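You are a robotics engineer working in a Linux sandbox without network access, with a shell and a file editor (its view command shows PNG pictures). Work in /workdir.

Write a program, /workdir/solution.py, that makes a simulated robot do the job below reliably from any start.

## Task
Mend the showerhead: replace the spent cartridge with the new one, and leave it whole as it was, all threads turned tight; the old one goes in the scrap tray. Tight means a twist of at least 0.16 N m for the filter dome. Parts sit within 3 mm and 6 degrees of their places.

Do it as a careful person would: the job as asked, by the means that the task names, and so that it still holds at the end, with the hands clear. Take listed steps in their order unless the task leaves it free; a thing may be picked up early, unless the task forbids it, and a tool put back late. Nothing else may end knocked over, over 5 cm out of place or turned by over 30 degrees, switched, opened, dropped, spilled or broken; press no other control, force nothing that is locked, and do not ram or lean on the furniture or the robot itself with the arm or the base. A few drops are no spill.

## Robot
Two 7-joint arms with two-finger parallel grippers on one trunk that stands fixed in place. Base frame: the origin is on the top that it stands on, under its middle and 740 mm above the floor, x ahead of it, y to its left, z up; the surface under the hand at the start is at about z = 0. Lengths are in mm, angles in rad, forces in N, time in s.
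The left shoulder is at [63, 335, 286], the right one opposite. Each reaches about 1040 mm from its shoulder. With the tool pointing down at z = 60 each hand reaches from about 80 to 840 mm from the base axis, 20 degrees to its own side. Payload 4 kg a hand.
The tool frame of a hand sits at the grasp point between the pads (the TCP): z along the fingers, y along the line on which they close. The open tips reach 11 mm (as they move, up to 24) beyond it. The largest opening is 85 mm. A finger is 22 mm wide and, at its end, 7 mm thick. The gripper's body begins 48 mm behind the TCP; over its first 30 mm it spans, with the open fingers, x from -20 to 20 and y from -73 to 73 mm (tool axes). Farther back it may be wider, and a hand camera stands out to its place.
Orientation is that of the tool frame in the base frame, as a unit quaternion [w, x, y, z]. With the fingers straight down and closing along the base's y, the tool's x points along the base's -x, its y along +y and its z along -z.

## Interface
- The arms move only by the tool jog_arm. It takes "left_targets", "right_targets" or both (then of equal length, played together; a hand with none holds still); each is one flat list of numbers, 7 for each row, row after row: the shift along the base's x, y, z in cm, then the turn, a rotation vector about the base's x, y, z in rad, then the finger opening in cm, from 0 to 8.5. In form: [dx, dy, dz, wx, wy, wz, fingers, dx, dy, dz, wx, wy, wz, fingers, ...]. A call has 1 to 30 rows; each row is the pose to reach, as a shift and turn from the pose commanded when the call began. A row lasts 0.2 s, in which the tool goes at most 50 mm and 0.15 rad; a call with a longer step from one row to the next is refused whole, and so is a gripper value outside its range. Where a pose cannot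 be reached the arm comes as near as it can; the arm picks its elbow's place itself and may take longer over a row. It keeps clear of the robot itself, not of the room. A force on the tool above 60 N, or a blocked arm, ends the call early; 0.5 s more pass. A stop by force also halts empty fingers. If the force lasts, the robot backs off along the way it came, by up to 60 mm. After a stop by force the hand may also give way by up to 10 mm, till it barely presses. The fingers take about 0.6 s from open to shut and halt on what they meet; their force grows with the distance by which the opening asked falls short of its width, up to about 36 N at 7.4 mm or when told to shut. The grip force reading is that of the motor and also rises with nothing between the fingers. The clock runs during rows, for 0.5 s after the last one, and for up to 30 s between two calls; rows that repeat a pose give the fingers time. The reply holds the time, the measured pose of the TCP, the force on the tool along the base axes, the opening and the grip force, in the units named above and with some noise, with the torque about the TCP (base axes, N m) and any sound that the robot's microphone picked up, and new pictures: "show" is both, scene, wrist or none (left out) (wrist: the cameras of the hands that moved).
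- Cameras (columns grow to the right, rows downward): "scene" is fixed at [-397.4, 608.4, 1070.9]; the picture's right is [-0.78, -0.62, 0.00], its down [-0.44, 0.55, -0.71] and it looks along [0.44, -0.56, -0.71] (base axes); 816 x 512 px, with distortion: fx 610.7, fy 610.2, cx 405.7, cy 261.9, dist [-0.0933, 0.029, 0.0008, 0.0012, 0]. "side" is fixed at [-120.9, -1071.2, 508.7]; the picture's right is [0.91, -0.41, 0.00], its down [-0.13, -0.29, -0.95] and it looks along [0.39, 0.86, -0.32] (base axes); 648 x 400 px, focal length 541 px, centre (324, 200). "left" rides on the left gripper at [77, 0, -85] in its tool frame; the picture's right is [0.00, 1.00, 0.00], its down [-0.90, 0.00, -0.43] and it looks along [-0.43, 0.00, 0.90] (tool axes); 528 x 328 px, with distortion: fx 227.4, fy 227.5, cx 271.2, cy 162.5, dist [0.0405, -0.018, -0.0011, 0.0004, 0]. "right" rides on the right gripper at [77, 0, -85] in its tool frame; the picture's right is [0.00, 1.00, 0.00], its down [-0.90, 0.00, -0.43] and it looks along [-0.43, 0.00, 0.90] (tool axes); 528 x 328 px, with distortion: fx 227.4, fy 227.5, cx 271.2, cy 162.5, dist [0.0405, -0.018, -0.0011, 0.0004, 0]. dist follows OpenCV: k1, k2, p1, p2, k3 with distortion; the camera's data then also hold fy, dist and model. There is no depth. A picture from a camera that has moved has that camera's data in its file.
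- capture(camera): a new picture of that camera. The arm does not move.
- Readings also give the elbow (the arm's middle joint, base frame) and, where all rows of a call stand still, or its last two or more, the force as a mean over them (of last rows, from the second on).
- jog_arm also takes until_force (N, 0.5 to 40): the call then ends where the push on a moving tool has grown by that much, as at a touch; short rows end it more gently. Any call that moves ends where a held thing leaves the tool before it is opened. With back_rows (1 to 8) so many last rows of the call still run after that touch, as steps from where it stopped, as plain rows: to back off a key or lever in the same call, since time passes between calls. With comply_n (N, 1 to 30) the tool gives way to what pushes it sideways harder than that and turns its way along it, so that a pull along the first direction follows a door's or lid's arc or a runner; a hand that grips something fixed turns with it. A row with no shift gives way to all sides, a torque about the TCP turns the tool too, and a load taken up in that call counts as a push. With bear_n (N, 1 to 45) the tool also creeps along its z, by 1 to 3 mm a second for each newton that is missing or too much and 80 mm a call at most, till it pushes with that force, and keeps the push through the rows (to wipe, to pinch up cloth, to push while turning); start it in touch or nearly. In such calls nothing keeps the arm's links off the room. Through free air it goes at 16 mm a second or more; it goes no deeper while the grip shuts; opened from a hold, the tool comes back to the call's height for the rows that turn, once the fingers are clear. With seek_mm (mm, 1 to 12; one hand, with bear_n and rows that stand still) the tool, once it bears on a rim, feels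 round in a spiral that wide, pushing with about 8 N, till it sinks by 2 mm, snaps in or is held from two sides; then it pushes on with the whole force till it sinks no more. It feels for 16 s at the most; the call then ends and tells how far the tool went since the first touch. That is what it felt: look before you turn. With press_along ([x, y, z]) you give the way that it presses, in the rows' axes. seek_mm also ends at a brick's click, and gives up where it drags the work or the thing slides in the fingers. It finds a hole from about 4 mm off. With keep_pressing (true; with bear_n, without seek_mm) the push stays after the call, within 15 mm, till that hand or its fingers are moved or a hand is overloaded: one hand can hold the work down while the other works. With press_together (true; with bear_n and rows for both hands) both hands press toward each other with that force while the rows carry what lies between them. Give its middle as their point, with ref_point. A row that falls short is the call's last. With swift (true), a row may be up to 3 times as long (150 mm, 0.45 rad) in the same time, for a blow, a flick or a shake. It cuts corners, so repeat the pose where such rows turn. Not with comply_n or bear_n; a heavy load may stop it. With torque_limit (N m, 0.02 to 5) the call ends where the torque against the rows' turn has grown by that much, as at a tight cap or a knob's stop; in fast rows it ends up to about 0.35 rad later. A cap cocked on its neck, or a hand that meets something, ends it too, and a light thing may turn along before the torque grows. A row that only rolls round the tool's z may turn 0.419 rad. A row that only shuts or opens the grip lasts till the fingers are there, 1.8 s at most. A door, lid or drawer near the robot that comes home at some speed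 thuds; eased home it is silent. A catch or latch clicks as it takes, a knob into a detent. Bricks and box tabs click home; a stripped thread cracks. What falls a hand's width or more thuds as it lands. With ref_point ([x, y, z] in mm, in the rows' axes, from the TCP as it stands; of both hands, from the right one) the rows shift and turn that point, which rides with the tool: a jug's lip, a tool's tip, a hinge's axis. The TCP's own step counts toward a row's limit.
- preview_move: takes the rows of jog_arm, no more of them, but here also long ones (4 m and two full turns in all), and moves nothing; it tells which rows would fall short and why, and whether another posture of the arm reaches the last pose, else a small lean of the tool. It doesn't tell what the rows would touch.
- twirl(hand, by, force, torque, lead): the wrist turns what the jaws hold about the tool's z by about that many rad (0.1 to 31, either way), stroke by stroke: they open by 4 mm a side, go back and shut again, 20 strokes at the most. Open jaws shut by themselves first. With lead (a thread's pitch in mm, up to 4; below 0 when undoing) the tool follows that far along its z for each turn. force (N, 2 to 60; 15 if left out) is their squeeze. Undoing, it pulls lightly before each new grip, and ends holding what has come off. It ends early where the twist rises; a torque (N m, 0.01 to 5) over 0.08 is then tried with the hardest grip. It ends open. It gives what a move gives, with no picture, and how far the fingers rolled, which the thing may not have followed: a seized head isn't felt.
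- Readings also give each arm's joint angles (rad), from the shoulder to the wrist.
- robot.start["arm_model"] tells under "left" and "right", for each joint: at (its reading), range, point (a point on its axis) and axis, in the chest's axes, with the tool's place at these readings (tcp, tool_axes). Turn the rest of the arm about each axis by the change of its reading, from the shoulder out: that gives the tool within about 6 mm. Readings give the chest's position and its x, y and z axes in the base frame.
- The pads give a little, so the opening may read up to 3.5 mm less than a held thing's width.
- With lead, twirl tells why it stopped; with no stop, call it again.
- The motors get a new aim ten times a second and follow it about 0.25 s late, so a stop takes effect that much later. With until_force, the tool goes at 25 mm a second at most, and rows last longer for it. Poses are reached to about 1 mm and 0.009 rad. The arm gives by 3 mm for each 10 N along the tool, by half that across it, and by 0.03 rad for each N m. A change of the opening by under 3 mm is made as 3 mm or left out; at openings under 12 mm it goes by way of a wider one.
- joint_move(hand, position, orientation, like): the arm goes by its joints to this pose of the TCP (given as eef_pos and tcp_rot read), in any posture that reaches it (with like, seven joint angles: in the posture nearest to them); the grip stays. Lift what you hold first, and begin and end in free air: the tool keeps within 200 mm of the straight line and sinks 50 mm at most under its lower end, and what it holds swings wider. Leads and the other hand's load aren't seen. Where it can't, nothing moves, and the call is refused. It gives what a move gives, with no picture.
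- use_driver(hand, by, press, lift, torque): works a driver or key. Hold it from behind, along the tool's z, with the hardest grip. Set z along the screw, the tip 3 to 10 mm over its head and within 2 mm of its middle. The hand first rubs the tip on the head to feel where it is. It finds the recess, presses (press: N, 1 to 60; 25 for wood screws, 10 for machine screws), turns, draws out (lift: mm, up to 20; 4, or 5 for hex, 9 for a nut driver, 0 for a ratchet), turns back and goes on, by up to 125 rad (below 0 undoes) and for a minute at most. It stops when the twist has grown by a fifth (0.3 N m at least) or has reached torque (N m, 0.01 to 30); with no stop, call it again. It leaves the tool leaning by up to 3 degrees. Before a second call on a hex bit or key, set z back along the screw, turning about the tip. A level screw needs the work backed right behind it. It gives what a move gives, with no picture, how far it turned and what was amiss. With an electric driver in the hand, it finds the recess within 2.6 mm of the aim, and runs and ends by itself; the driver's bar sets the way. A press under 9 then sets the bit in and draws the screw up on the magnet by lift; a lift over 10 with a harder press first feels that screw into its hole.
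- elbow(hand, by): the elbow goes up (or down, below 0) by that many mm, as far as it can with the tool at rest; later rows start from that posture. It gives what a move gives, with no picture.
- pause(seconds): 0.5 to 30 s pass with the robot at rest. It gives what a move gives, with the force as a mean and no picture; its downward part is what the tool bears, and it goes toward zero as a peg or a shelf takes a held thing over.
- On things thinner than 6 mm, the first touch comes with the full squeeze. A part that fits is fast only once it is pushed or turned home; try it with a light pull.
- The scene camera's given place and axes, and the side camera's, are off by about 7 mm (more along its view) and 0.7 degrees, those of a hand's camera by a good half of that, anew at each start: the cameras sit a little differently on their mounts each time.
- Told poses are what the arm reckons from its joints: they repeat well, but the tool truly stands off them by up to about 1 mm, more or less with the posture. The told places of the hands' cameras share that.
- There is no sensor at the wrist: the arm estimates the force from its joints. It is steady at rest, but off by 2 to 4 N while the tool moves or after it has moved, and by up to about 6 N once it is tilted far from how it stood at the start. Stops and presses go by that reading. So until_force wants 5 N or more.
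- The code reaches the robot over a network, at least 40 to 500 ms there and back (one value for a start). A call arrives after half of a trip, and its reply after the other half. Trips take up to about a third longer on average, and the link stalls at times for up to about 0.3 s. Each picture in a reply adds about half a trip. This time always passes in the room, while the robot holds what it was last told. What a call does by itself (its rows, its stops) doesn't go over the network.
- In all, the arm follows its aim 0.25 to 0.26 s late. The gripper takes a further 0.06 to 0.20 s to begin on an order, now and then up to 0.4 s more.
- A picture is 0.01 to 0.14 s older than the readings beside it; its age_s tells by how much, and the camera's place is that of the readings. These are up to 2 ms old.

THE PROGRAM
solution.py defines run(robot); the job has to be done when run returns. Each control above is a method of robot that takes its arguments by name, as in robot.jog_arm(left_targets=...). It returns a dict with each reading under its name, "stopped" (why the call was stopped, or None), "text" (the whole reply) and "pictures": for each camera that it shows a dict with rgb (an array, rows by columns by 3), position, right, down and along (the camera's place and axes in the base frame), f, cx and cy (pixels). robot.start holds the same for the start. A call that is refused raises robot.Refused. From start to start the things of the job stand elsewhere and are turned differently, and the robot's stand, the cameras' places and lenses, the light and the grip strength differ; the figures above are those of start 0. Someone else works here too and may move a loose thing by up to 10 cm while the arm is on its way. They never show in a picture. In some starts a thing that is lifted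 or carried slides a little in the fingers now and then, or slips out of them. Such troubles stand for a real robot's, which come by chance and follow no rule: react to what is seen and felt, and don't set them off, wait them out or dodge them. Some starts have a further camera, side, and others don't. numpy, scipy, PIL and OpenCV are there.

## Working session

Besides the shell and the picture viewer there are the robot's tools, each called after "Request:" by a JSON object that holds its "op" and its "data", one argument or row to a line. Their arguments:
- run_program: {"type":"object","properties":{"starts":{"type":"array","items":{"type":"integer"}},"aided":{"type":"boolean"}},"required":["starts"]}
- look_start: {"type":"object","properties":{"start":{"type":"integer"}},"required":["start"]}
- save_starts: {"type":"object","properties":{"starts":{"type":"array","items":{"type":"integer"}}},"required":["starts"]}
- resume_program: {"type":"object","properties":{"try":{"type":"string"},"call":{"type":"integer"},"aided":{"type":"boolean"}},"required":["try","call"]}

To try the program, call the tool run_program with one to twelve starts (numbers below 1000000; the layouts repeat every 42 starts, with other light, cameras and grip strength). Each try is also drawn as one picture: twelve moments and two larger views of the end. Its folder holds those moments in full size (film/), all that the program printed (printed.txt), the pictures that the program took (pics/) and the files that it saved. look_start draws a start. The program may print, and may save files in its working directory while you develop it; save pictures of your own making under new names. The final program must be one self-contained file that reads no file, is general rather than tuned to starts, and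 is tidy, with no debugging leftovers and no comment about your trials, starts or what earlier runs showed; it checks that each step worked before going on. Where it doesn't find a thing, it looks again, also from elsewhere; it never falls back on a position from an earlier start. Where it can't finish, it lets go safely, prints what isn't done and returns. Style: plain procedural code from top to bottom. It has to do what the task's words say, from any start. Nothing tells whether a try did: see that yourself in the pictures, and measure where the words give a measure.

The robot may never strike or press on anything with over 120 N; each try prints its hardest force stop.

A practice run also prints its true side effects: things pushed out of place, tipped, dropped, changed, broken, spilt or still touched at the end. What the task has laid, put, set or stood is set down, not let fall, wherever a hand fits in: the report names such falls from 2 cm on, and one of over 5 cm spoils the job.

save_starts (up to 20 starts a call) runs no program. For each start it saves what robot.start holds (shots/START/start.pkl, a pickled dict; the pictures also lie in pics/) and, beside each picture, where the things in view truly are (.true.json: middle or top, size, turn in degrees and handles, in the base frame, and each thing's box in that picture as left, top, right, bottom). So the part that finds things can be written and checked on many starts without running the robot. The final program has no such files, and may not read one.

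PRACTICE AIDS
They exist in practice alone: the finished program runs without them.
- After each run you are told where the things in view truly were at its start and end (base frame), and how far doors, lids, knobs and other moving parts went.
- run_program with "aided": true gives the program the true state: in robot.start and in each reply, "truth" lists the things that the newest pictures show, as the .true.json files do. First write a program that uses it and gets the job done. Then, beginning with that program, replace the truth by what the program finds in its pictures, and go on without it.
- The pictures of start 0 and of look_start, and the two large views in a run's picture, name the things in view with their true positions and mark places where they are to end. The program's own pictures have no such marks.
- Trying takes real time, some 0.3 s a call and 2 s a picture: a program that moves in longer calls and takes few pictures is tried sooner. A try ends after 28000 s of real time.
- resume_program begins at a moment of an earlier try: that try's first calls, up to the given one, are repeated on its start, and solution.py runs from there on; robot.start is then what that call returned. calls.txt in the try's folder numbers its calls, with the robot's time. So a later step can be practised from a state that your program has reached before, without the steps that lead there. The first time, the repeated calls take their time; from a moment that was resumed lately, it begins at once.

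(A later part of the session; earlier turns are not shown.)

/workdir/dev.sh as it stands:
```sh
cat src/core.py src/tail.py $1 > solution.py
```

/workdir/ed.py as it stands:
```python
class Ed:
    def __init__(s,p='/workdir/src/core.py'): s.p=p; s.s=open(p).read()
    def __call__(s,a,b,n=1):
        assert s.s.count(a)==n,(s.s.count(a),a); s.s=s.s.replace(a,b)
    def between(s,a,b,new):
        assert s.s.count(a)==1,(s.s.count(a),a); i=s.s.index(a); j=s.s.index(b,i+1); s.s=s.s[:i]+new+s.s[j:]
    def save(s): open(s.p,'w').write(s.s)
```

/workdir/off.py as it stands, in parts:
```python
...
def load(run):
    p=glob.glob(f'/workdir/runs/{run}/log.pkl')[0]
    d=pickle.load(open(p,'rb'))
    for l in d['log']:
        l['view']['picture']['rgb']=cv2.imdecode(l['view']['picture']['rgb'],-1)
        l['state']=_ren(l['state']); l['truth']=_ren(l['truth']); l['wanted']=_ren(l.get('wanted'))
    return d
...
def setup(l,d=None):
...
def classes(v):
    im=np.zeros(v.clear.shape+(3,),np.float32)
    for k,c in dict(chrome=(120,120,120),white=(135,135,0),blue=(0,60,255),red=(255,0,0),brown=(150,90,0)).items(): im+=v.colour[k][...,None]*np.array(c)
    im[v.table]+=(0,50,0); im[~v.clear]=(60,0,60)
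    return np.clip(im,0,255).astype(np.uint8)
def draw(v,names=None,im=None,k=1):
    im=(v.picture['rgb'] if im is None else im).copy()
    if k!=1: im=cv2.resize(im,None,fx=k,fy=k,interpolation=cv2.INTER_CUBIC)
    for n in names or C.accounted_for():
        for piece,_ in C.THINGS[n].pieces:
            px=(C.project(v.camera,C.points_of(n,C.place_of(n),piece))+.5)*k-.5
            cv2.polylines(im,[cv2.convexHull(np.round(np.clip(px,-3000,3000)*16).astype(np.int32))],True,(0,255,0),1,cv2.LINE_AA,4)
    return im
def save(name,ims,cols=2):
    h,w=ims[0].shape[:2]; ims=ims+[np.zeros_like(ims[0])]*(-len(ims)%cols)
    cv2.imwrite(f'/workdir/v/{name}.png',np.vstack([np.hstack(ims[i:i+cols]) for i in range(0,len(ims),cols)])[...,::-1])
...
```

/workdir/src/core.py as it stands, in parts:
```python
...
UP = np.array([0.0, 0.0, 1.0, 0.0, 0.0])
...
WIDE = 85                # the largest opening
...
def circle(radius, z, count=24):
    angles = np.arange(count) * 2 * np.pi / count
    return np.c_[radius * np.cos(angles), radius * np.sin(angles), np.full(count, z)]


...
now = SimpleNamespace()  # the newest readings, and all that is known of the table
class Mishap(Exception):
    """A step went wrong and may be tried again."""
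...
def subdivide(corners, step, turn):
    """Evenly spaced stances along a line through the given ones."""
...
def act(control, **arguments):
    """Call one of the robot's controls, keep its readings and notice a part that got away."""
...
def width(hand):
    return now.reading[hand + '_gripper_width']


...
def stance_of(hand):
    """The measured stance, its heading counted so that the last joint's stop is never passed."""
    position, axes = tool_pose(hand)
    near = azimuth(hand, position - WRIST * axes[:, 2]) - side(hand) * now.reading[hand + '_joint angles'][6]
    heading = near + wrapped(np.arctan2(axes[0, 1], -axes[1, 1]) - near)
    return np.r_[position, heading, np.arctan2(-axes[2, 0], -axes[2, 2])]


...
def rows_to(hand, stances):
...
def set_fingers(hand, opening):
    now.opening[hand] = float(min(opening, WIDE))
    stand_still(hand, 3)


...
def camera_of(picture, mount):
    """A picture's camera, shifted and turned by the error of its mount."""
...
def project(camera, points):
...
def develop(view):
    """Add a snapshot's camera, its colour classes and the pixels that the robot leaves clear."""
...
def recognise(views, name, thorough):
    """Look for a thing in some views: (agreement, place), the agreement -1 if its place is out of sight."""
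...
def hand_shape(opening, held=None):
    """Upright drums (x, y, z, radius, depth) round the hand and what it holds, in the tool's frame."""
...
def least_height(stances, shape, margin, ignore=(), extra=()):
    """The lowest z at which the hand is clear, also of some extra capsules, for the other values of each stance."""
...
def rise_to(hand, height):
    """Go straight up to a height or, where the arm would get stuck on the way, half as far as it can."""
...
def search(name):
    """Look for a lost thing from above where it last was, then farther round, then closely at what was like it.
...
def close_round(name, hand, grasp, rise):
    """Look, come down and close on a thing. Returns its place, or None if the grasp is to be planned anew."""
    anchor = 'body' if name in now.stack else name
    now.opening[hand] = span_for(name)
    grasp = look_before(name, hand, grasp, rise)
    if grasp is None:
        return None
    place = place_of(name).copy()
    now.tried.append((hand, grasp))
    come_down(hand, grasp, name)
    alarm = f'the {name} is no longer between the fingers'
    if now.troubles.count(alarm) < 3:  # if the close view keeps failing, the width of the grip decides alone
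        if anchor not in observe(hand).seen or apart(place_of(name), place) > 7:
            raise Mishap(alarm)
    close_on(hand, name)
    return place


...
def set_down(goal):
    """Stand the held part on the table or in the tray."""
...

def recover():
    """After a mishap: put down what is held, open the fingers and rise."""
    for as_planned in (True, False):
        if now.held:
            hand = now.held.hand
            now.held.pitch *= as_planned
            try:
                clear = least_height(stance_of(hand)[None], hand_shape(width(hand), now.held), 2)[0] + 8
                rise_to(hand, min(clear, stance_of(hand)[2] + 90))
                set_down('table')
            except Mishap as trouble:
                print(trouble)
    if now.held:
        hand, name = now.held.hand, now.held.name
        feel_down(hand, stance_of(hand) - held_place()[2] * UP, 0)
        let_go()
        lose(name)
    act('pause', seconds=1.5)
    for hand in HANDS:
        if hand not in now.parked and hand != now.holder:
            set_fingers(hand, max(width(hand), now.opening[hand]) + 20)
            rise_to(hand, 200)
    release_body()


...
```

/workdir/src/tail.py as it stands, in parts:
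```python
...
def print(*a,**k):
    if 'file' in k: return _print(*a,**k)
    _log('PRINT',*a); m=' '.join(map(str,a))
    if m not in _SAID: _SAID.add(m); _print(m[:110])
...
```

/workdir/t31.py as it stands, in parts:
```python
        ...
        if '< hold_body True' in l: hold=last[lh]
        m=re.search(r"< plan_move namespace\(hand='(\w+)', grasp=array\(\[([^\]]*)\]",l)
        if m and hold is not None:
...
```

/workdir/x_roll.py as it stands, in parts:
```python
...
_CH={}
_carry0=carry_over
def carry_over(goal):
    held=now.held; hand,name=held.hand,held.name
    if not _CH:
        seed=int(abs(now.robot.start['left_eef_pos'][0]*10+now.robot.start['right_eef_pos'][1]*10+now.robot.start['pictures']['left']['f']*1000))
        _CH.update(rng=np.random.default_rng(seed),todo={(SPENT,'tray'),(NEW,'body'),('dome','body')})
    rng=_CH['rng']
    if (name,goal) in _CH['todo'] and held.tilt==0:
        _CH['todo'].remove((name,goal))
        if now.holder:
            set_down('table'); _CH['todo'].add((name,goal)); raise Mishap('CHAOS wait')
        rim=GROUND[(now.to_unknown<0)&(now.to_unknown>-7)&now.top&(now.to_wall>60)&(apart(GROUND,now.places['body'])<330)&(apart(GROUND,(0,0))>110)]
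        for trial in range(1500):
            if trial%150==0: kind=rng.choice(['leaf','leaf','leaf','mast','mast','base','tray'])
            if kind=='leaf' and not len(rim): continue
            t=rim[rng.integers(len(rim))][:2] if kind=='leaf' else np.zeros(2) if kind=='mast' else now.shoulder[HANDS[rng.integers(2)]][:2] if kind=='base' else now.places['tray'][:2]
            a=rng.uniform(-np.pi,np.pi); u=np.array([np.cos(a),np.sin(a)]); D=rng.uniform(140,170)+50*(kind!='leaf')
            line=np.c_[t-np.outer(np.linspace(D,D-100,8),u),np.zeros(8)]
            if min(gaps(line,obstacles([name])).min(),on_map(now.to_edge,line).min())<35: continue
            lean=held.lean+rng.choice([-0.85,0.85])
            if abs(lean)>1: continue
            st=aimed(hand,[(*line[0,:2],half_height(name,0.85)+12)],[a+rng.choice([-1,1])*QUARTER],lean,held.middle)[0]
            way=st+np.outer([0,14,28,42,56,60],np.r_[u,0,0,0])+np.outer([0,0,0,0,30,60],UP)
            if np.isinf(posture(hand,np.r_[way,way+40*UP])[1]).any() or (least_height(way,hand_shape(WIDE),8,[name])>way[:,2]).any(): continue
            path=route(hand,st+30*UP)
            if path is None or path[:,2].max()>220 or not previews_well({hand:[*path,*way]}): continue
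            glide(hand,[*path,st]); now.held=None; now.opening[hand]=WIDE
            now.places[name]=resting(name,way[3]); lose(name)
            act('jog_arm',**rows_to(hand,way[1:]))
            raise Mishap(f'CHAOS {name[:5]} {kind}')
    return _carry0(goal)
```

```bash
cd /workdir && grep -E "OBS|jog" runs/059_start371/log.txt | awk '/body\[2[23]/{print NR; exit}'; grep -E "OBS|jog|> " runs/059_start371/log.txt | grep -B14 -m1 "body\[2[23]" | sed 's/  */ /g' | cut -c1-150; echo ....; grep -E "jog_|elbo|PRINT" runs/059_start375/log.txt | sed -e 's/  */ /g' -e 's/ F \[.*\] Mz [^ ]*//' -e "s/{.*}//" | awk '{t=$2+0} (t>280 && t<460) || t<75' | cut -c1-75 | tr '\n' ';'; python3 - <<'E'
import json,glob
for f in glob.glob('shots/39/pics/*scene*.true.json'):
    for t in json.load(open(f)):
        if 'leaf' in str(t): print(t)
E
```

```text
182
[ 391.0] jog_ l 3 [ 178.2 -338.8 58.4 -1.05 0. ] w 40.9 F [-0.7, -0.5, 1.3] Mz 0.1 e -39 
[ 392.4] jog_ l 3 [ 178.1 -339.1 89.2 -1.05 0. ] w 40.9 F [-0.6, -1.0, -0.7] Mz -0.03 e -42 
[ 392.4] > insert
[ 397.4] jog_ l 20 [245.8 -81.7 98.9 1.24 0.85] w 40.9 F [1.7, 2.0, -0.6] Mz -0.06 e -76 
[ 398.2] jog_ l 1 [246.5 -82.7 64.1 1.25 0.85] w 40.9 F [0.6, 1.0, -1.2] Mz 0.14 e -85 
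[ 398.2] > lose new cartridge
[ 399.8] jog_ l 5 [ 303.2 -102.6 126.3 1.25 0.85] w 85.1 F [0.4, 0.2, -0.7] Mz -0.2 e -81 
[ 399.8] > recover
[ 403.1] jog_ l 3 [ 303. -102.7 126.1 1.25 0.85] w 85.1 F [0.9, 0.4, -1.3] Mz -0.31 e -80 
[ 405.2] jog_ l 3 [ 303.4 -102.5 198.8 1.25 0.85] w 85.1 F [0.9, 0.9, -1.5] Mz -0.22 e -67 
[ 405.2] > release_body
[ 405.2] > search new cartridge
[ 405.2] > park right
[ 410.6] jog_ l 16 [285.5 -96.2 210.2 -0.53 0. ] w 85.1 F [-1.1, -0.6, 1.1] Mz 0.05 e -26 
[ 410.6] OBS#40 l new cartridge body[228.1, -220.8, 31.0, 0.0, 0.0] err[0.1, -2.8] tilt0 cap[320.9, -30.1, 7.0, 0.0, 0.0] err[-0.1, -0.1] tilt0 dome[3
....
[ 1.6] jog_ l 3 [438.6 611.6 360.3 3.14 0. ] w 85.3 e -26 ;[ 3.3] jog_ r 2 [370.2 63.6 360.5 3.14 0. ] w 85.3 e 1 ;[ 5.7] jog_ l 4 [309.8 611.9 359.6 2.95 -0. ] w 85.3 e -13 ;[ 11.3] jog_ l 17 [307.9 611.5 360.1 0.85 0.01] w 85.3 e -3 ;[ 16.2] jog_ l 17 [307.7 610.9 360. -1.25 -0. ] w 85.3 e 7 ;[ 18.7] jog_ r 3 [270.7 63.1 360.2 3.18 0.01] w 85.3 e -6 ;[ 23.5] jog_ r 17 [269.9 64.6 359.9 1.08 -0. ] w 85.3 e 28 ;[ 28.3] jog_ r 17 [270.4 63.8 359.6 -1.02 -0. ] w 85.3 e 73 ;[ 47.0] jog_ l 20 [ 57.5 614.7 360. 1.27 -0. ] w 85.3 e 18 ;[ 48.4] jog_ l 3 [ 19.4 614.9 360.3 1.64 0. ] w 85.3 e 18 ;[ 49.5] jog_ l 1 [ 10. 616.5 360.3 1.74 -0. ] w 85.3 e 18 ;[ 51.0] elbo r 0  [270.5 63.6 359.9 -1.02 -0. ] w 85.3 e 52 right hand out ;[ 55.1] jog_ r 14 [ 281.6 -144.4 359.7 0.7 -0. ] w 85.3 e -22 ;[ 62.4] jog_ l 1 [ 10.1 615.6 359.3 1.74 -0. ] w 85.3 e 19 ;[ 66.3] jog_ r 14 [290.6 190.6 167. 1.16 0.01] w 85.3 e 28 ;[ 70.4] jog_ r 12 [289.6 188.7 167.2 -0.35 -0.01] w 85.3 e 82 ;[ 73.2] elbo r 0  [289.2 188.5 167. -0.35 -0.01] w 85.3 e 22 right hand out;[ 281.3] jog_ r 3 [179.7 9.5 70.9 1.57 -0.01] w 57.2 e 42 ;[ 283.1] jog_ r 3 [179.5 9.6 70.4 1.57 -0.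 ] w 85.3 e 42 ;[ 287.1] jog_ r 8 [245.7 -97.7 307.7 0.86 -0. ] w 85.3 e -12 ;[ 288.4] jog_ r 2 [ 282.2 -143.7 359.9 0.7 0. ] w 85.3 e -32 ;[ 299.2] jog_ l 17 [291.5 199.6 127. 1.31 0.95] w 78.5 e 54 ;[ 303.4] jog_ l 13  [291.6 197.7 63.3 1.31 0.95] w 78.5 e 67 ;[ 304.9] jog_ l 3  [292.2 198.9 50.8 1.31 0.95] w 78.5 e 69 ;[ 307.1] jog_ l 3 [291.8 198.8 50.8 1.31 0.95] w 54.4 e 70 ;[ 312.9] jog_ r 14 [288.3 186.6 133.8 1.3 -0.3] w 63.4 e 36 ;[ 315.8] jog_ r 7  [289.3 186.3 102.1 1.31 -0.3 ] w 63.4 e 29 ;[ 317.3] jog_ r 3  [288.4 186.8 88.6 1.3 -0.3] w 63.4 e 28 ;[ 319.8] jog_ r 3 [288.3 186.9 89.1 1.3 -0.3] w 40.3 e 28 ;[ 324.1] jog_ r 17 [287.6 186.9 155.6 1.3 -0.3] w 40.3 e 33 ;[ 329.4] jog_ r 16 [ 144.8 -110.1 90.9 3.15 -0.31] w 40.3 e -65 ;[ 333.2] jog_ r 20  [ 143.6 -109.9 62.4 3.15 -0.31] w 40.3 e -71 stopped in;[ 335.3] jog_ r 3 [ 143.6 -109.9 62.3 3.15 -0.31] w 56.5 e -71 ;[ 336.8] jog_ r 3 [ 143.4 -109.7 106.9 3.15 -0.3 ] w 56.5 e -63 ;[ 338.4] jog_ r 3 [ 143.6 -110.1 106.4 3.14 -0.31] w 85.3 e -63 ;[ 341.1] jog_ l 3 [291.7 199. 50.8 1.31 0.94] w 78.1 e 69 ;[ 342.9] elbo r 0  [ 143.5 -110.1 106.4 3.14 -0.31] w 85.3 e -20 right hand;[ 348.1] jog_ r 19 [ 278. -142.4 350.8 0.78 -0.01] w 85.3 e -3 ;[ 349.2] jog_ r 1 [ 281.8 -143.3 360.5 0.7 -0. ] w 85.3 e -3 ;[ 350.7] elbo l 0  [291.6 198.9 50.7 1.31 0.95] w 78.1 e 29 left hand out o;[ 352.9] jog_ l 4 [291.1 198.8 170.1 1.31 0.94] w 78.1 e 16 ;[ 359.5] jog_ l 20 [ 139.7 -108.8 103.1 -1.05 0.01] w 63.4 e 84 ;[ 362.7] jog_ l 7  [ 138.4 -108.2 69.2 -1.05 -0.01] w 63.4 e 83 ;[ 364.2] jog_ l 3  [ 138.2 -108.3 58.3 -1.05 -0. ] w 63.4 e 82 ;[ 367.0] jog_ l 3 [ 138.3 -108.3 58.7 -1.05 -0. ] w 40.7 e 82 ;[ 368.5] jog_ l 3 [ 138.4 -107.6 89.1 -1.05 -0. ] w 40.7 e 82 ;[ 374.5] jog_ l 20 [413.8 340.1 89. 1.21 0.6 ] w 40.3 e 3 ;[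 377.3] jog_ l 9 [683.8 379.1 66.1 2.18 0.84] w 40.3 e 16 ;[ 379.3] jog_ l 5 [634.1 346.1 126.1 2.18 0.85] w 85.3 e 20 ;[ 379.3] PRINT CHAOS spent leaf;[ 383.2] jog_ l 3 [634.4 346.1 125.8 2.18 0.85] w 85.3 e 21 ;[ 385.1] jog_ l 3 [633.9 345.2 200.3 2.18 0.85] w 85.3 e 12 ;[ 387.3] jog_ l 4 [608.9 427.6 192.8 2.1 0.4] w 85.3 e -24 ;[ 393.2] jog_ l 17 [290. 190.3 210.2 -0. -0. ] w 85.3 e 11 ;[ 399.5] jog_ l 16 [664.6 379.5 102.6 0.79 0.01] w 63.4 e -13 ;[ 405.3] jog_ l 14 [664.1 374.8 79.7 -0.93 0. ] w 63.4 e 52 ;[ 408.4] jog_ l 7  [663.5 377.9 46.1 -0.92 0. ] w 63.4 e 52 ;[ 409.9] jog_ l 3  [663.6 377.7 34.6 -0.92 0. ] w 63.4 e 52 ;[ 412.9] jog_ l 3 [663.7 377.7 35.1 -0.92 0. ] w 40.7 e 53 ;[ 414.4] jog_ l 3 [663.2 377.9 64.9 -0.92 -0. ] w 40.7 e 51 ;[ 417.7] jog_ l 10 [373.3 459.5 95.9 -0. 0. ] w 40.7 e 16 ;[ 423.8] jog_ l 20  [372.6 458. 38.9 -0. 0. ] w 40.7 e 14 stopped in row 20;[ 425.5] jog_ l 3 [372.7 458. 38.9 -0. 0. ] w 56.9 e 14 ;[ 426.9] jog_ l 3 [372.4 458.1 84. -0. 0. ] w 56.9 e 15 ;[ 428.8] jog_ l 3 [372.5 458. 83.6 -0. 0. ] w 85.3 e 14 ;[ 433.4] jog_ l 9 [159. 551.5 247.2 1.03 0. ] w 85.3 e 17 ;[ 435.6] jog_ l 6 [ 9.2 614.6 360.3 1.74 -0. ] w 85.3 e 25 ;[ 440.2] jog_ r 12 [172.5 136. 102.3 0.78 0. ] w 63.4 e -57 ;[ 443.4] jog_ r 7  [174.9 137. 70.2 0.78 0. ] w 63.4 e -55 ;[ 444.9] jog_ r 3  [174.1 137.5 58.6 0.78 -0.01] w 63.4 e -55 ;[ 447.4] jog_ r 3 [174.5 137.3 58.8 0.78 -0.01] w 40.7 e -55 ;[ 448.9] jog_ r 3 [174.9 136.9 88.9 0.78 -0.01] w 40.7 e -54 ;[ 453.1] jog_ r 14 [252.3 415.1 65.5 2.08 -0.85] w 40.7 e -184 the right up;[ 455.0] jog_ r 5 [197.1 385.6 127.2 2.08 -0.86] w 85.0 e -205 ;[ 455.0] PRINT CHAOS new c base;[ 458.9] jog_ r 3 [197.1 385.4 127.3 2.09 -0.86] w 85.0 e -204 ;
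```

```bash
cd /workdir && cat > t57.py <<'E'
# t57.py run x y : ground crops round a spot, for each view that has it
from off import *
d=load(sys.argv[1]); c=np.array([float(sys.argv[2]),float(sys.argv[3]),0]); ims=[]
g=np.stack(np.meshgrid(np.arange(80,-80,-1.),np.arange(80,-80,-1.),[0.],indexing='ij'),-1)[:,:,0]+c
for i,l in enumerate(d['log']):
    v=NS(**l['view']); cam=C.camera_of(v.picture,d['log'][-1]['state']['mount'][v.hand]); p=C.project(cam,c)
    if not(10<p[0]<518 and 10<p[1]<250 and (c-cam.position)@cam.axes[:,2]>50): continue
    px=C.project(cam,g).astype(np.float32); im=cv2.remap(v.picture['rgb'],px[...,0],px[...,1],cv2.INTER_LINEAR)
    cv2.drawMarker(im,(80,80),(255,0,0),0,10); cv2.putText(im,f"{i}{v.hand[0]} t{l['time']:.0f}",(2,12),0,.45,(255,255,0)); ims.append(im)
save('a',ims[:30],10)
E
python3 t57.py 059_start375 268 -3
```

```text
(no output)
```

View /workdir/v/a.png

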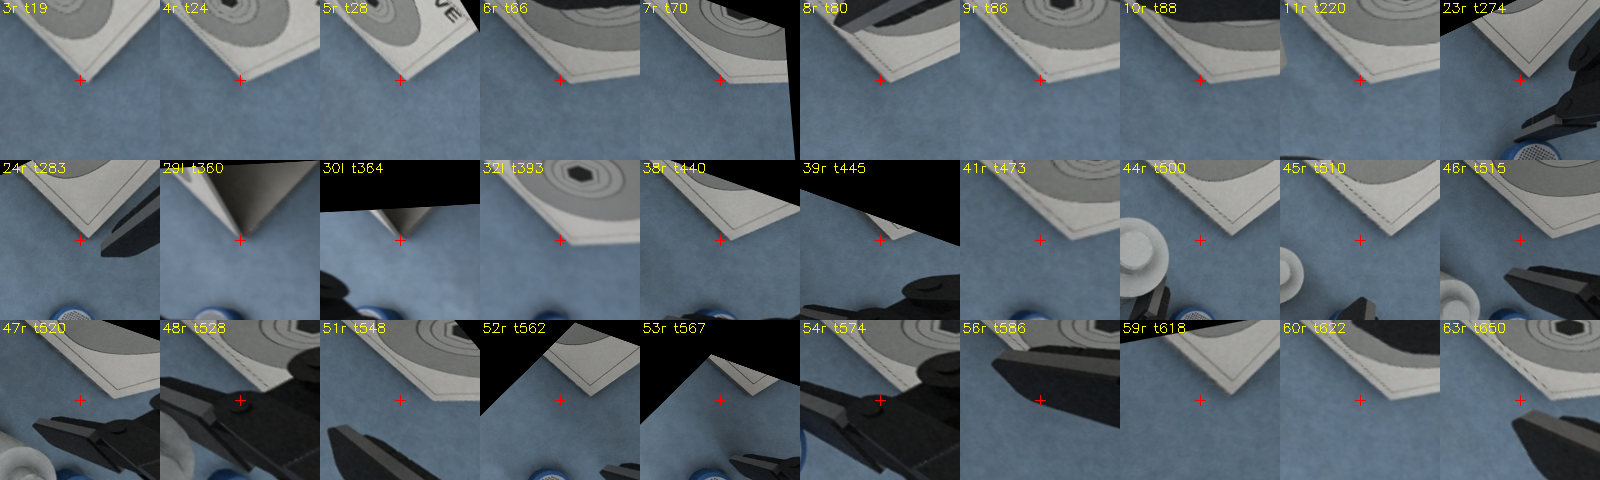

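```bash
cd /workdir && grep -E "^\[ 4[5-7]" runs/059_start375/log.txt | grep -E "jog_|elbo" | sed 's/  */ /g' | cut -c1-260; echo; grep -hE "jog_|elbo" runs/0{29,30,32,39,40,47,54,56,59}_*/log.txt | grep -oE " e -?[0-9]+ .*" | sed -E 's/ e -?[0-9]+ +//; s/[0-9.]+/N/g; s/(left|right)/H/g' | cut -c1-90 | sort | uniq -c | sort -rn | head -20; grep -E "jog_" runs/0{39,40,47,54,56,59}_*/log.txt | awk '{for(i=1;i<=NF;i++) if($i=="e"){v=$(i+1); if(v<0)v=-v; split($1,a,"/"); if(v>m[a[2]])m[a[2]]=v}} END{for(k in m) if(m[k]>130) printf "%s:%s ",k,m[k]}'
```

```text
[ 453.1] jog_ r 14 [252.3 415.1 65.5 2.08 -0.85] w 40.7 F [-0.5, 0.9, -0.8] Mz 0.15 e -184 the right upper arm leant on something, up to 10 N
[ 455.0] jog_ r 5 [197.1 385.6 127.2 2.08 -0.86] w 85.0 F [-1.2, 2.1, 0.0] Mz 0.02 e -205 
[ 458.9] jog_ r 3 [197.1 385.4 127.3 2.09 -0.86] w 85.0 F [-1.0, 2.1, 0.0] Mz -0.04 e -204 
[ 460.7] jog_ r 3 [196.8 385.3 200.2 2.09 -0.86] w 85.0 F [-1.5, 1.4, 0.2] Mz -0.37 e -201 
[ 465.6] elbo r 0 {'by': 300} [196.3 385.3 199.3 2.08 -0.86] w 85.0 F [1.4, 2.6, 1.0] Mz 0.07 e -17 right hand out of reach, approached as far as the arm can: row 1
[ 468.1] jog_ r 6 [215.2 312.2 194. 1.57 -0.4 ] w 85.0 F [-0.9, 1.8, 1.4] Mz -0.19 e 65 
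[ 470.5] elbo r 0 {'by': 300} [215.1 313.1 194.2 1.57 -0.4 ] w 85.0 F [-0.3, 1.7, 0.7] Mz -0.11 e 41 right hand out of reach, approached as far as the arm can: row 1
[ 472.8] jog_ r 5 [289.4 189.1 210. 1.57 0. ] w 85.0 F [0.2, 0.2, 0.4] Mz -0.04 e 52 

  18378 
   1539 H hand out of reach, approached as far as the arm can: row N
   1147 stopped in row N (H hand): the force on the tool changed by as much
    731 stopped in row N (H hand): the force on the tool changed by as muc
    134 stopped in row N (H hand): the force on the tool changed by as mu
     61 stopped in row N (H hand): the torque grew by the amount asked; the
     33 stopped in row N (H hand): the torque grew by the amount asked; th
     16 stopped in row N (H hand): the held thing H the tool; the comman
     16 WOUND 
     12 stopped in row N (H hand): the arm was blocked (arm near the robot'
      6 stopped in row N (H hand): the held thing H the tool; the comma
      6 WOUND  H hand out of reach, approached as far as the arm can: row N
      5 stopped in row N (H hand): the torque grew by the amount asked; t
      4 H hand out of reach, approached as far as the arm can: row N (row N: the arm would meet th
      4 FLIP  
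      2 stopped in row N (H hand): the held thing H the tool; the comm
      2 stopped in row N (H hand): it sank and bears again, or is held from the H tool went since 
      1 the H upper arm leant on something, up to N N
      1 the H tool went since the first touch: [-N, N, -N]
      1 the H tool went since the first touch: [-N, -N, -N]
040_start264:250 039_start251:242 040_start292:246 039_start252:259 040_start275:259 040_start257:229 039_start253:248 054_start351:273 047_start310:259 040_start258:242 039_start254:277 039_start245:233 059_start370:243 056_start358:266 054_start334:245 047_start320:286 047_start311:239 040_start259:243 039_start255:248 039_start246:251 059_start371:247 056_start368:206 047_start321:247 047_start312:177 039_start256:274 039_start247:225 059_start372:239 039_start248:256 059_start373:226 047_start314:257 040_start289:205 039_start249:207 059_start374:245 054_start356:262 047_start315:207 059_start375:205 054_start348:250 047_start316:266 040_start260:263 047_start317:240 040_start270:246 040_start261:192 047_start318:232 040_start262:267 047_start319:265 040_start290:245 039_start250:246 
```

```bash
cd /workdir && for s in 370 372 374 375; do grep -E "OBS|no longer" runs/059_start$s/log.txt | grep -B2 "no longer" | python3 -c "
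import sys,re
for l in sys.stdin:
    if 'OBS' in l: print('$s',l.split()[2],*re.findall(r'(?:dome|new cartridge)\[[^\]]*\] err\[[^\]]*\] tilt\d+',l))
"; done; cat t34.py
```

```text
370 OBS#62 dome[190.8, -43.0, 28.0, -0.4, 1.6] err[-1.2, 1.0] tilt90
370 OBS#63
372 OBS#70 dome[224.4, 326.8, 28.0, 0.2, 1.6] err[-2.6, -0.2] tilt90
372 OBS#71
374 OBS#50 new cartridge[233.1, 292.7, 20.5, 0.9, 1.6] err[-0.9, -0.3] tilt90
374 OBS#51
374 OBS#53 new cartridge[233.1, 292.7, 20.5, 0.9, 1.6] err[-0.9, -0.3] tilt90
374 OBS#54
374 OBS#56 new cartridge[233.7, 293.2, 20.5, 0.9, 1.6] err[-0.3, 0.2] tilt90
374 OBS#57
375 OBS#61 dome[51.3, 158.5, 28.0, -0.1, 1.6] err[-1.7, 1.5] tilt90
375 OBS#62 dome[38.4, 158.0, 28.0, 0.0, 1.6] err[-14.6, 1.0] tilt90
# t34.py name run:idx ... = crops + recognition
from off import *
name=dict(new=C.NEW,spent=C.SPENT).get(sys.argv[1],sys.argv[1]); ims=[]; cache={}
for a in sys.argv[2:]:
    run,idx=a.split(':'); run=glob.glob(f'runs/*{run}')[-1][5:]
    d=cache.setdefault(run,None) or load(run); cache[run]=d; l=d['log'][int(idx)]
    v=C.develop(setup(l,d)); t=l['truth'].get(name)
    print(a,'was',now.places.get(name),'truth',t and (t['centre'],t['tilt']),'rec',C.recognise([v],name,l.get('wanted')==name),'agr',C.agreement(v,name,now.places[name],v.clear,0))
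    c=C.project(v.camera,np.array(t['centre'] if t else now.places[name][:3],float)).astype(int)
    x,y=np.clip(c[0]-80,0,528-160),np.clip(c[1]-65,0,328-130)
    ims+=[draw(v,[name],k=2)[2*y:2*y+260,2*x:2*x+320],cv2.resize(classes(v)[y:y+130,x:x+160],None,fx=2,fy=2,interpolation=cv2.INTER_NEAREST)]
save('crop',ims,4)
```

```bash
cd /workdir && python3 - <<'E'
from off import *
ims=[]
for run,i,n in (('059_start370',63,'dome'),('059_start374',51,C.NEW),('059_start375',62,'dome')):
    d=load(run); l=d['log'][i]; v=C.develop(setup(l,d)); print(C.recognise([v],n,False),v.camera.position)
    ims.append(np.vstack([draw(v,[n]),classes(v)]))
save('a',ims,3)
E
```

```text
(-1, None) [291.11 -81.7   42.19]
(np.float64(0.2859394443035126), array([233.13, 293.46,  20.5 ,   0.9 ,   1.57])) [308.41 391.53  37.39]
(np.float64(0.5007916283607483), array([ 38.45, 158.01,  28.  ,   0.03,   1.57])) [152.63 145.21  39.34]
```

View /workdir/v/a.png

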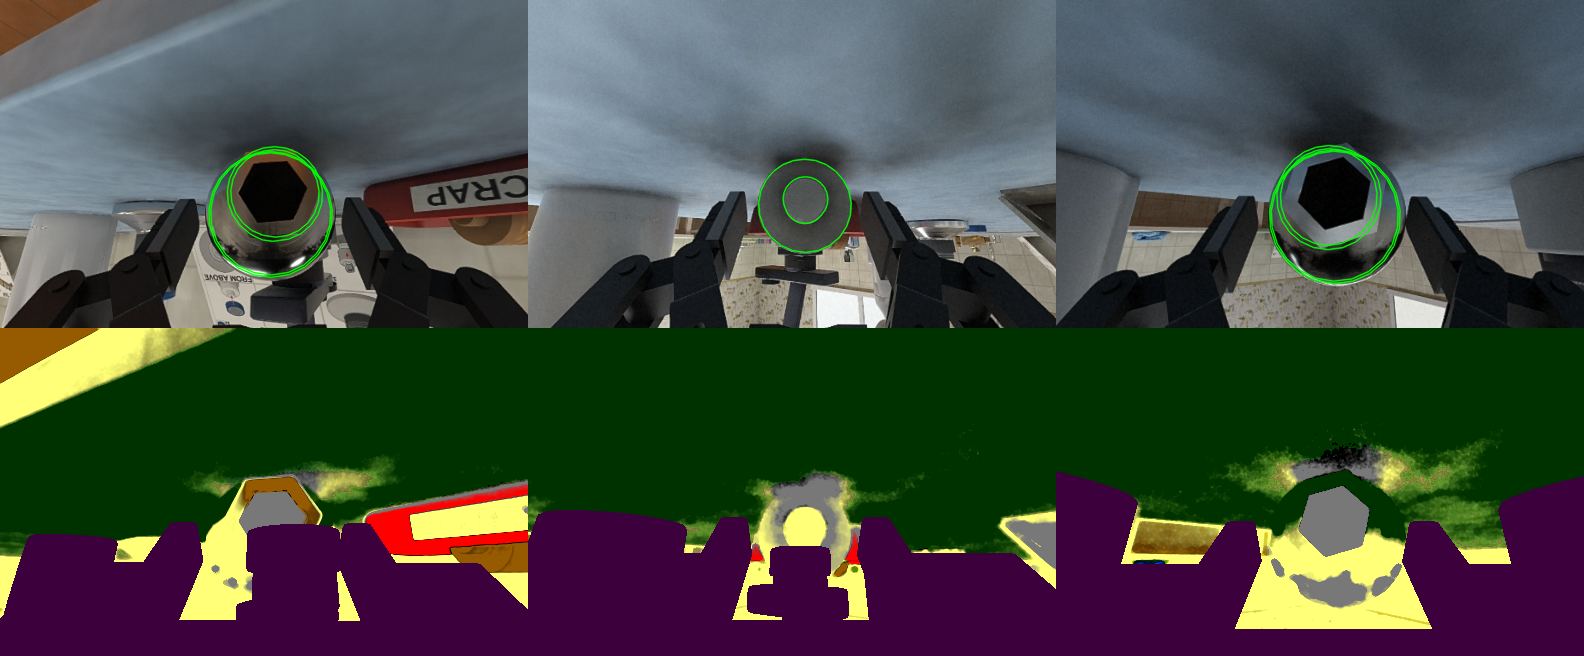

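```bash
cd /workdir && cat > e54.py <<'E'
from ed import *
rep=Ed()
rep('''    if now.troubles.count(alarm) < 3:  # if the close view keeps failing, the width of the grip decides alone
''','''    if grasp[4] < 0.5 and now.troubles.count(alarm) < 3:  # else the close view is no use, and the grip's width decides
''')
rep('''def recover():''','''def work_free(hand):
    """Raise a hand; if its arm is caught near the robot's body, first move it a little in some other way."""
    straighten = [0, 0, 0, 0, -stance_of(hand)[4] / 3]
    for nudge in [straighten, *np.c_[circle(25, 0, 4), np.zeros((4, 2))]]:
        try:
            return rise_to(hand, 200)
        except Mishap:
            aside = subdivide([stance_of(hand), stance_of(hand) + nudge], 8, 0.06)
            if (least_height(aside, hand_shape(WIDE), 4) < aside[:, 2]).all():
                act('jog_arm', **rows_to(hand, aside[1:]))


def recover():''')
rep("""            set_fingers(hand, max(width(hand), now.opening[hand]) + 20)
            rise_to(hand, 200)
""","""            set_fingers(hand, max(width(hand), now.opening[hand]) + 20)
            work_free(hand)
""")
rep.save()
t=Ed('x_roll.py')
t("D=rng.uniform(140,170)","D=rng.uniform(150,180)")
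t("np.outer([0,14,28,42,56,60],np.r_[u,0,0,0])+np.outer([0,0,0,0,30,60],UP)","np.outer([0,46,80,80,80],np.r_[u,0,0,0])+np.outer([0,0,20,50,50],UP)")
t("np.linspace(D,D-100,8)","np.linspace(D,D-110,8)")
t("""        if now.holder:
            set_down('table'); _CH['todo'].add((name,goal)); raise Mishap('CHAOS wait')
""","""        if now.holder:
            if rng.random()<0.6: return _carry0(goal)
            set_down('table'); _CH['todo'].add((name,goal)); raise Mishap('CHAOS wait')
""")
t.save()
E
python3 e54.py; sh dev.sh x_roll.py
cat > evs.py <<'E'
# evs.py runglob : compact events from the first CHAOS/slip on
import sys,glob,re
for f in sorted(glob.glob(f'runs/{sys.argv[1]}*/log.txt')):
    out=[]; on=False; last=None
    for l in open(f):
        t=l[1:7].strip().split('.')[0]; e=None
        if 'PRINT' in l: on=True; e=l[15:75].strip()
        elif not on: continue
        elif '< plan_move n' in l:
            g=re.search(r"hand='(.).*array\(\[(.*?)\]\).*pitch=(.*?), goal='(\w+)",l); v=[float(x) for x in g.group(2).split(',')]
            e=f"pm {g.group(1)} {v[0]:.0f},{v[1]:.0f},{v[2]:.0f} l{v[4]:.1f} p{float(g.group(3)):.0f} {g.group(4)}"
        elif re.search('< drag_out|> shift_body|> count_askew',l): e=l[11:40].strip()
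        if e and e!=last: out.append(f'{t} {e}'.replace(' cartridge','').replace('the ','')); last=e
    print('==',f[5:17],'; '.join(out[:int(sys.argv[2]) if len(sys.argv)>2 else 40]))
E
```

```text
(no output)
```

Request:
{"op": "run_program", "data": {
  "starts": [368,376,377,378,379,380,381],
  "aided": true
}}

```text
start 368: the program ran to its end; ended at 785 s after 507 calls; force stops 0; side effects: none; picture: runs/060_start368/film.png
truly, at the start (base frame, mm): showerhead body middle [54.0, 188.0, 31.0], turned 14.0 degrees; new cartridge middle [249.0, 327.0, 33.0], turned 64.0 degrees; filter dome middle [54.0, 188.0, 94.0], turned 14.0 degrees; shower scrap top [157.0, -76.0, 4.0], turned 63.0 degrees
truly, at the end (base frame, mm): showerhead body middle [51.0, 196.0, 31.0], turned 5.0 degrees; new cartridge middle [51.0, 196.0, 61.0], turned 18.0 degrees; filter dome middle [51.0, 196.0, 94.0], turned -160.0 degrees; spent cartridge middle [167.0, -53.0, 37.0], turned -46.0 degrees; shower scrap top [157.0, -76.0, 4.0], turned 63.0 degrees
CHAOS new c base
CHAOS dome base
The showerhead is mended.

start 376: the program ran to its end; ended at 869 s after 581 calls; force stops 0; side effects: none; picture: runs/060_start376/film.png
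truly, at the start (base frame, mm): showerhead body middle [77.0, 165.0, 31.0], turned 60.0 degrees; new cartridge middle [243.0, 168.0, 33.0], turned -169.0 degrees; filter dome middle [77.0, 165.0, 94.0], turned 60.0 degrees; shower scrap top [181.0, -70.0, 4.0], turned 60.0 degrees; scrap tray middle [181.0, -70.0, 15.0], turned 60.0 degrees
truly, at the end (base frame, mm): showerhead body middle [75.0, 168.0, 31.0], turned 57.0 degrees; new cartridge middle [75.0, 168.0, 61.0], turned 177.0 degrees; strainer cap middle [76.0, 168.0, 91.0], turned 20.0 degrees; filter dome middle [75.0, 168.0, 94.0], turned 48.0 degrees; spent cartridge middle [178.0, -67.0, 25.0], turned 135.0 degrees; shower scrap top [181.0, -70.0, 4.0], turned 60.0 degrees
CHAOS wait
CHAOS spent tray
the spent cartridge slipped out of the fingers
CHAOS new c tray
the new cartridge slipped out of the fingers
CHAOS dome base
The showerhead is mended.

start 377: the program ran to its end; ended at 537 s after 419 calls; force stops 0; side effects: none; picture: runs/060_start377/film.png
truly, at the start (base frame, mm): showerhead body middle [29.0, -150.0, 31.0], turned -66.0 degrees; new cartridge middle [251.0, -223.0, 33.0], turned 32.0 degrees; filter dome middle [29.0, -150.0, 94.0], turned -66.0 degrees; shower scrap top [152.0, 52.0, 4.0], turned -123.0 degrees; leaflet middle [419.0, -36.0, 133.0], turned -90.0 degrees
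truly, at the end (base frame, mm): showerhead body middle [29.0, -151.0, 31.0], turned -65.0 degrees; new cartridge middle [251.0, -223.0, 33.0], turned 32.0 degrees; filter dome middle [220.0, -111.0, 42.0], turned -144.0 degrees; spent cartridge middle [121.0, -382.0, 20.0], turned -81.0 degrees; shower scrap top [152.0, 52.0, 4.0], turned -123.0 degrees
CHAOS wait
CHAOS spent base
the spent cartridge slipped out of the fingers
the fingers did not close on the spent cartridge
Stopped: the spent cartridge is nowhere to be seen. Not done: put the spent cartridge in the scrap tray; put t

start 378: the program ran to its end; ended at 930 s after 598 calls; force stops 0; side effects: none; picture: runs/060_start378/film.png
truly, at the start (base frame, mm): showerhead body middle [250.0, -138.0, 31.0], turned -102.0 degrees; new cartridge middle [246.0, -320.0, 33.0], turned 23.0 degrees; filter dome middle [250.0, -138.0, 94.0], turned -102.0 degrees; shower scrap top [83.0, 150.0, 4.0], turned -82.0 degrees; leaflet middle [479.0, -143.0, 133.0], turned -92.0 degrees
truly, at the end (base frame, mm): showerhead body middle [249.0, -139.0, 31.0], turned -101.0 degrees; new cartridge middle [85.0, -153.0, 20.0], turned 127.0 degrees; strainer cap middle [83.0, -154.0, 47.0], turned -117.0 degrees; filter dome middle [260.0, 70.0, 42.0], turned -180.0 degrees; spent cartridge middle [83.0, 151.0, 37.0], turned 94.0 degrees; shower scrap top [83.0, 150.0, 4.0], turned -82.0 degrees
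CHAOS new c leaf
the cap does not go into its seat
the cap came down on something
Stopped: the cap is nowhere to be seen. Not done: put the cap on the showerhead; put the dome on the showerhea

start 379: the program ran to its end; ended at 884 s after 489 calls; force stops 0; side effects: none; picture: runs/060_start379/film.png
truly, at the start (base frame, mm): showerhead body middle [234.0, -347.0, 31.0], turned 85.0 degrees; new cartridge middle [216.0, -167.0, 33.0], turned -175.0 degrees; filter dome middle [234.0, -347.0, 94.0], turned 85.0 degrees; shower scrap top [218.0, -569.0, 4.0], turned 100.0 degrees; scrap tray middle [218.0, -569.0, 15.0], turned 100.0 degrees
truly, at the end (base frame, mm): showerhead body middle [234.0, -351.0, 31.0], turned 77.0 degrees; new cartridge middle [234.0, -351.0, 61.0], turned 132.0 degrees; filter dome middle [234.0, -351.0, 94.0], turned 13.0 degrees; spent cartridge middle [219.0, -573.0, 25.0], turned -105.0 degrees; shower scrap top [218.0, -569.0, 4.0], turned 100.0 degrees; scrap tray middle [218.0, -569.0, 15.0], turned 100.0 degrees; leaflet middle [-181.0, -356.0, 133.0], turned 101.0 degrees
CHAOS spent base
CHAOS new c mast
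no hand could stand upright over the showerhead
CHAOS dome mast
The showerhead is mended.

start 380: the program ran to its end; ended at 752 s after 479 calls; force stops 0; side effects: none; picture: runs/060_start380/film.png
truly, at the start (base frame, mm): showerhead body middle [179.0, 33.0, 31.0], turned 106.0 degrees; new cartridge middle [12.0, 208.0, 33.0], turned 86.0 degrees; filter dome middle [179.0, 33.0, 94.0], turned 106.0 degrees; shower scrap top [129.0, -155.0, 4.0], turned 65.0 degrees
truly, at the end (base frame, mm): showerhead body middle [179.0, 36.0, 31.0], turned 102.0 degrees; new cartridge middle [179.0, 36.0, 61.0], turned 36.0 degrees; filter dome middle [179.0, 36.0, 94.0], turned -4.0 degrees; spent cartridge middle [129.0, -154.0, 37.0], turned -28.0 degrees; shower scrap top [129.0, -155.0, 4.0], turned 65.0 degrees
CHAOS new c tray
CHAOS dome mast
The showerhead is mended.

start 381: the program ran to its end; ended at 944 s after 453 calls; force stops 0; side effects: none; picture: runs/060_start381/film.png
truly, at the start (base frame, mm): showerhead body middle [120.0, -129.0, 31.0], turned 31.0 degrees; new cartridge middle [152.0, 112.0, 33.0], turned 158.0 degrees; filter dome middle [120.0, -129.0, 94.0], turned 31.0 degrees; shower scrap top [264.0, -329.0, 4.0], turned 132.0 degrees; scrap tray middle [264.0, -329.0, 15.0], turned 132.0 degrees
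truly, at the end (base frame, mm): showerhead body middle [120.0, -131.0, 31.0], turned 31.0 degrees; new cartridge middle [120.0, -131.0, 61.0], turned 113.0 degrees; strainer cap middle [119.0, -131.0, 91.0], turned 31.0 degrees; filter dome middle [63.0, 65.0, 28.0], turned -101.0 degrees; spent cartridge middle [275.0, -329.0, 25.0], turned 104.0 degrees; shower scrap top [264.0, -329.0, 4.0], turned 132.0 degrees
CHAOS spent base
CHAOS new c mast
CHAOS dome mast
the fingers did not close on the dome
Stopped: the dome is nowhere to be seen. Not done: put the dome on the showerhead; screw the dome tight
```

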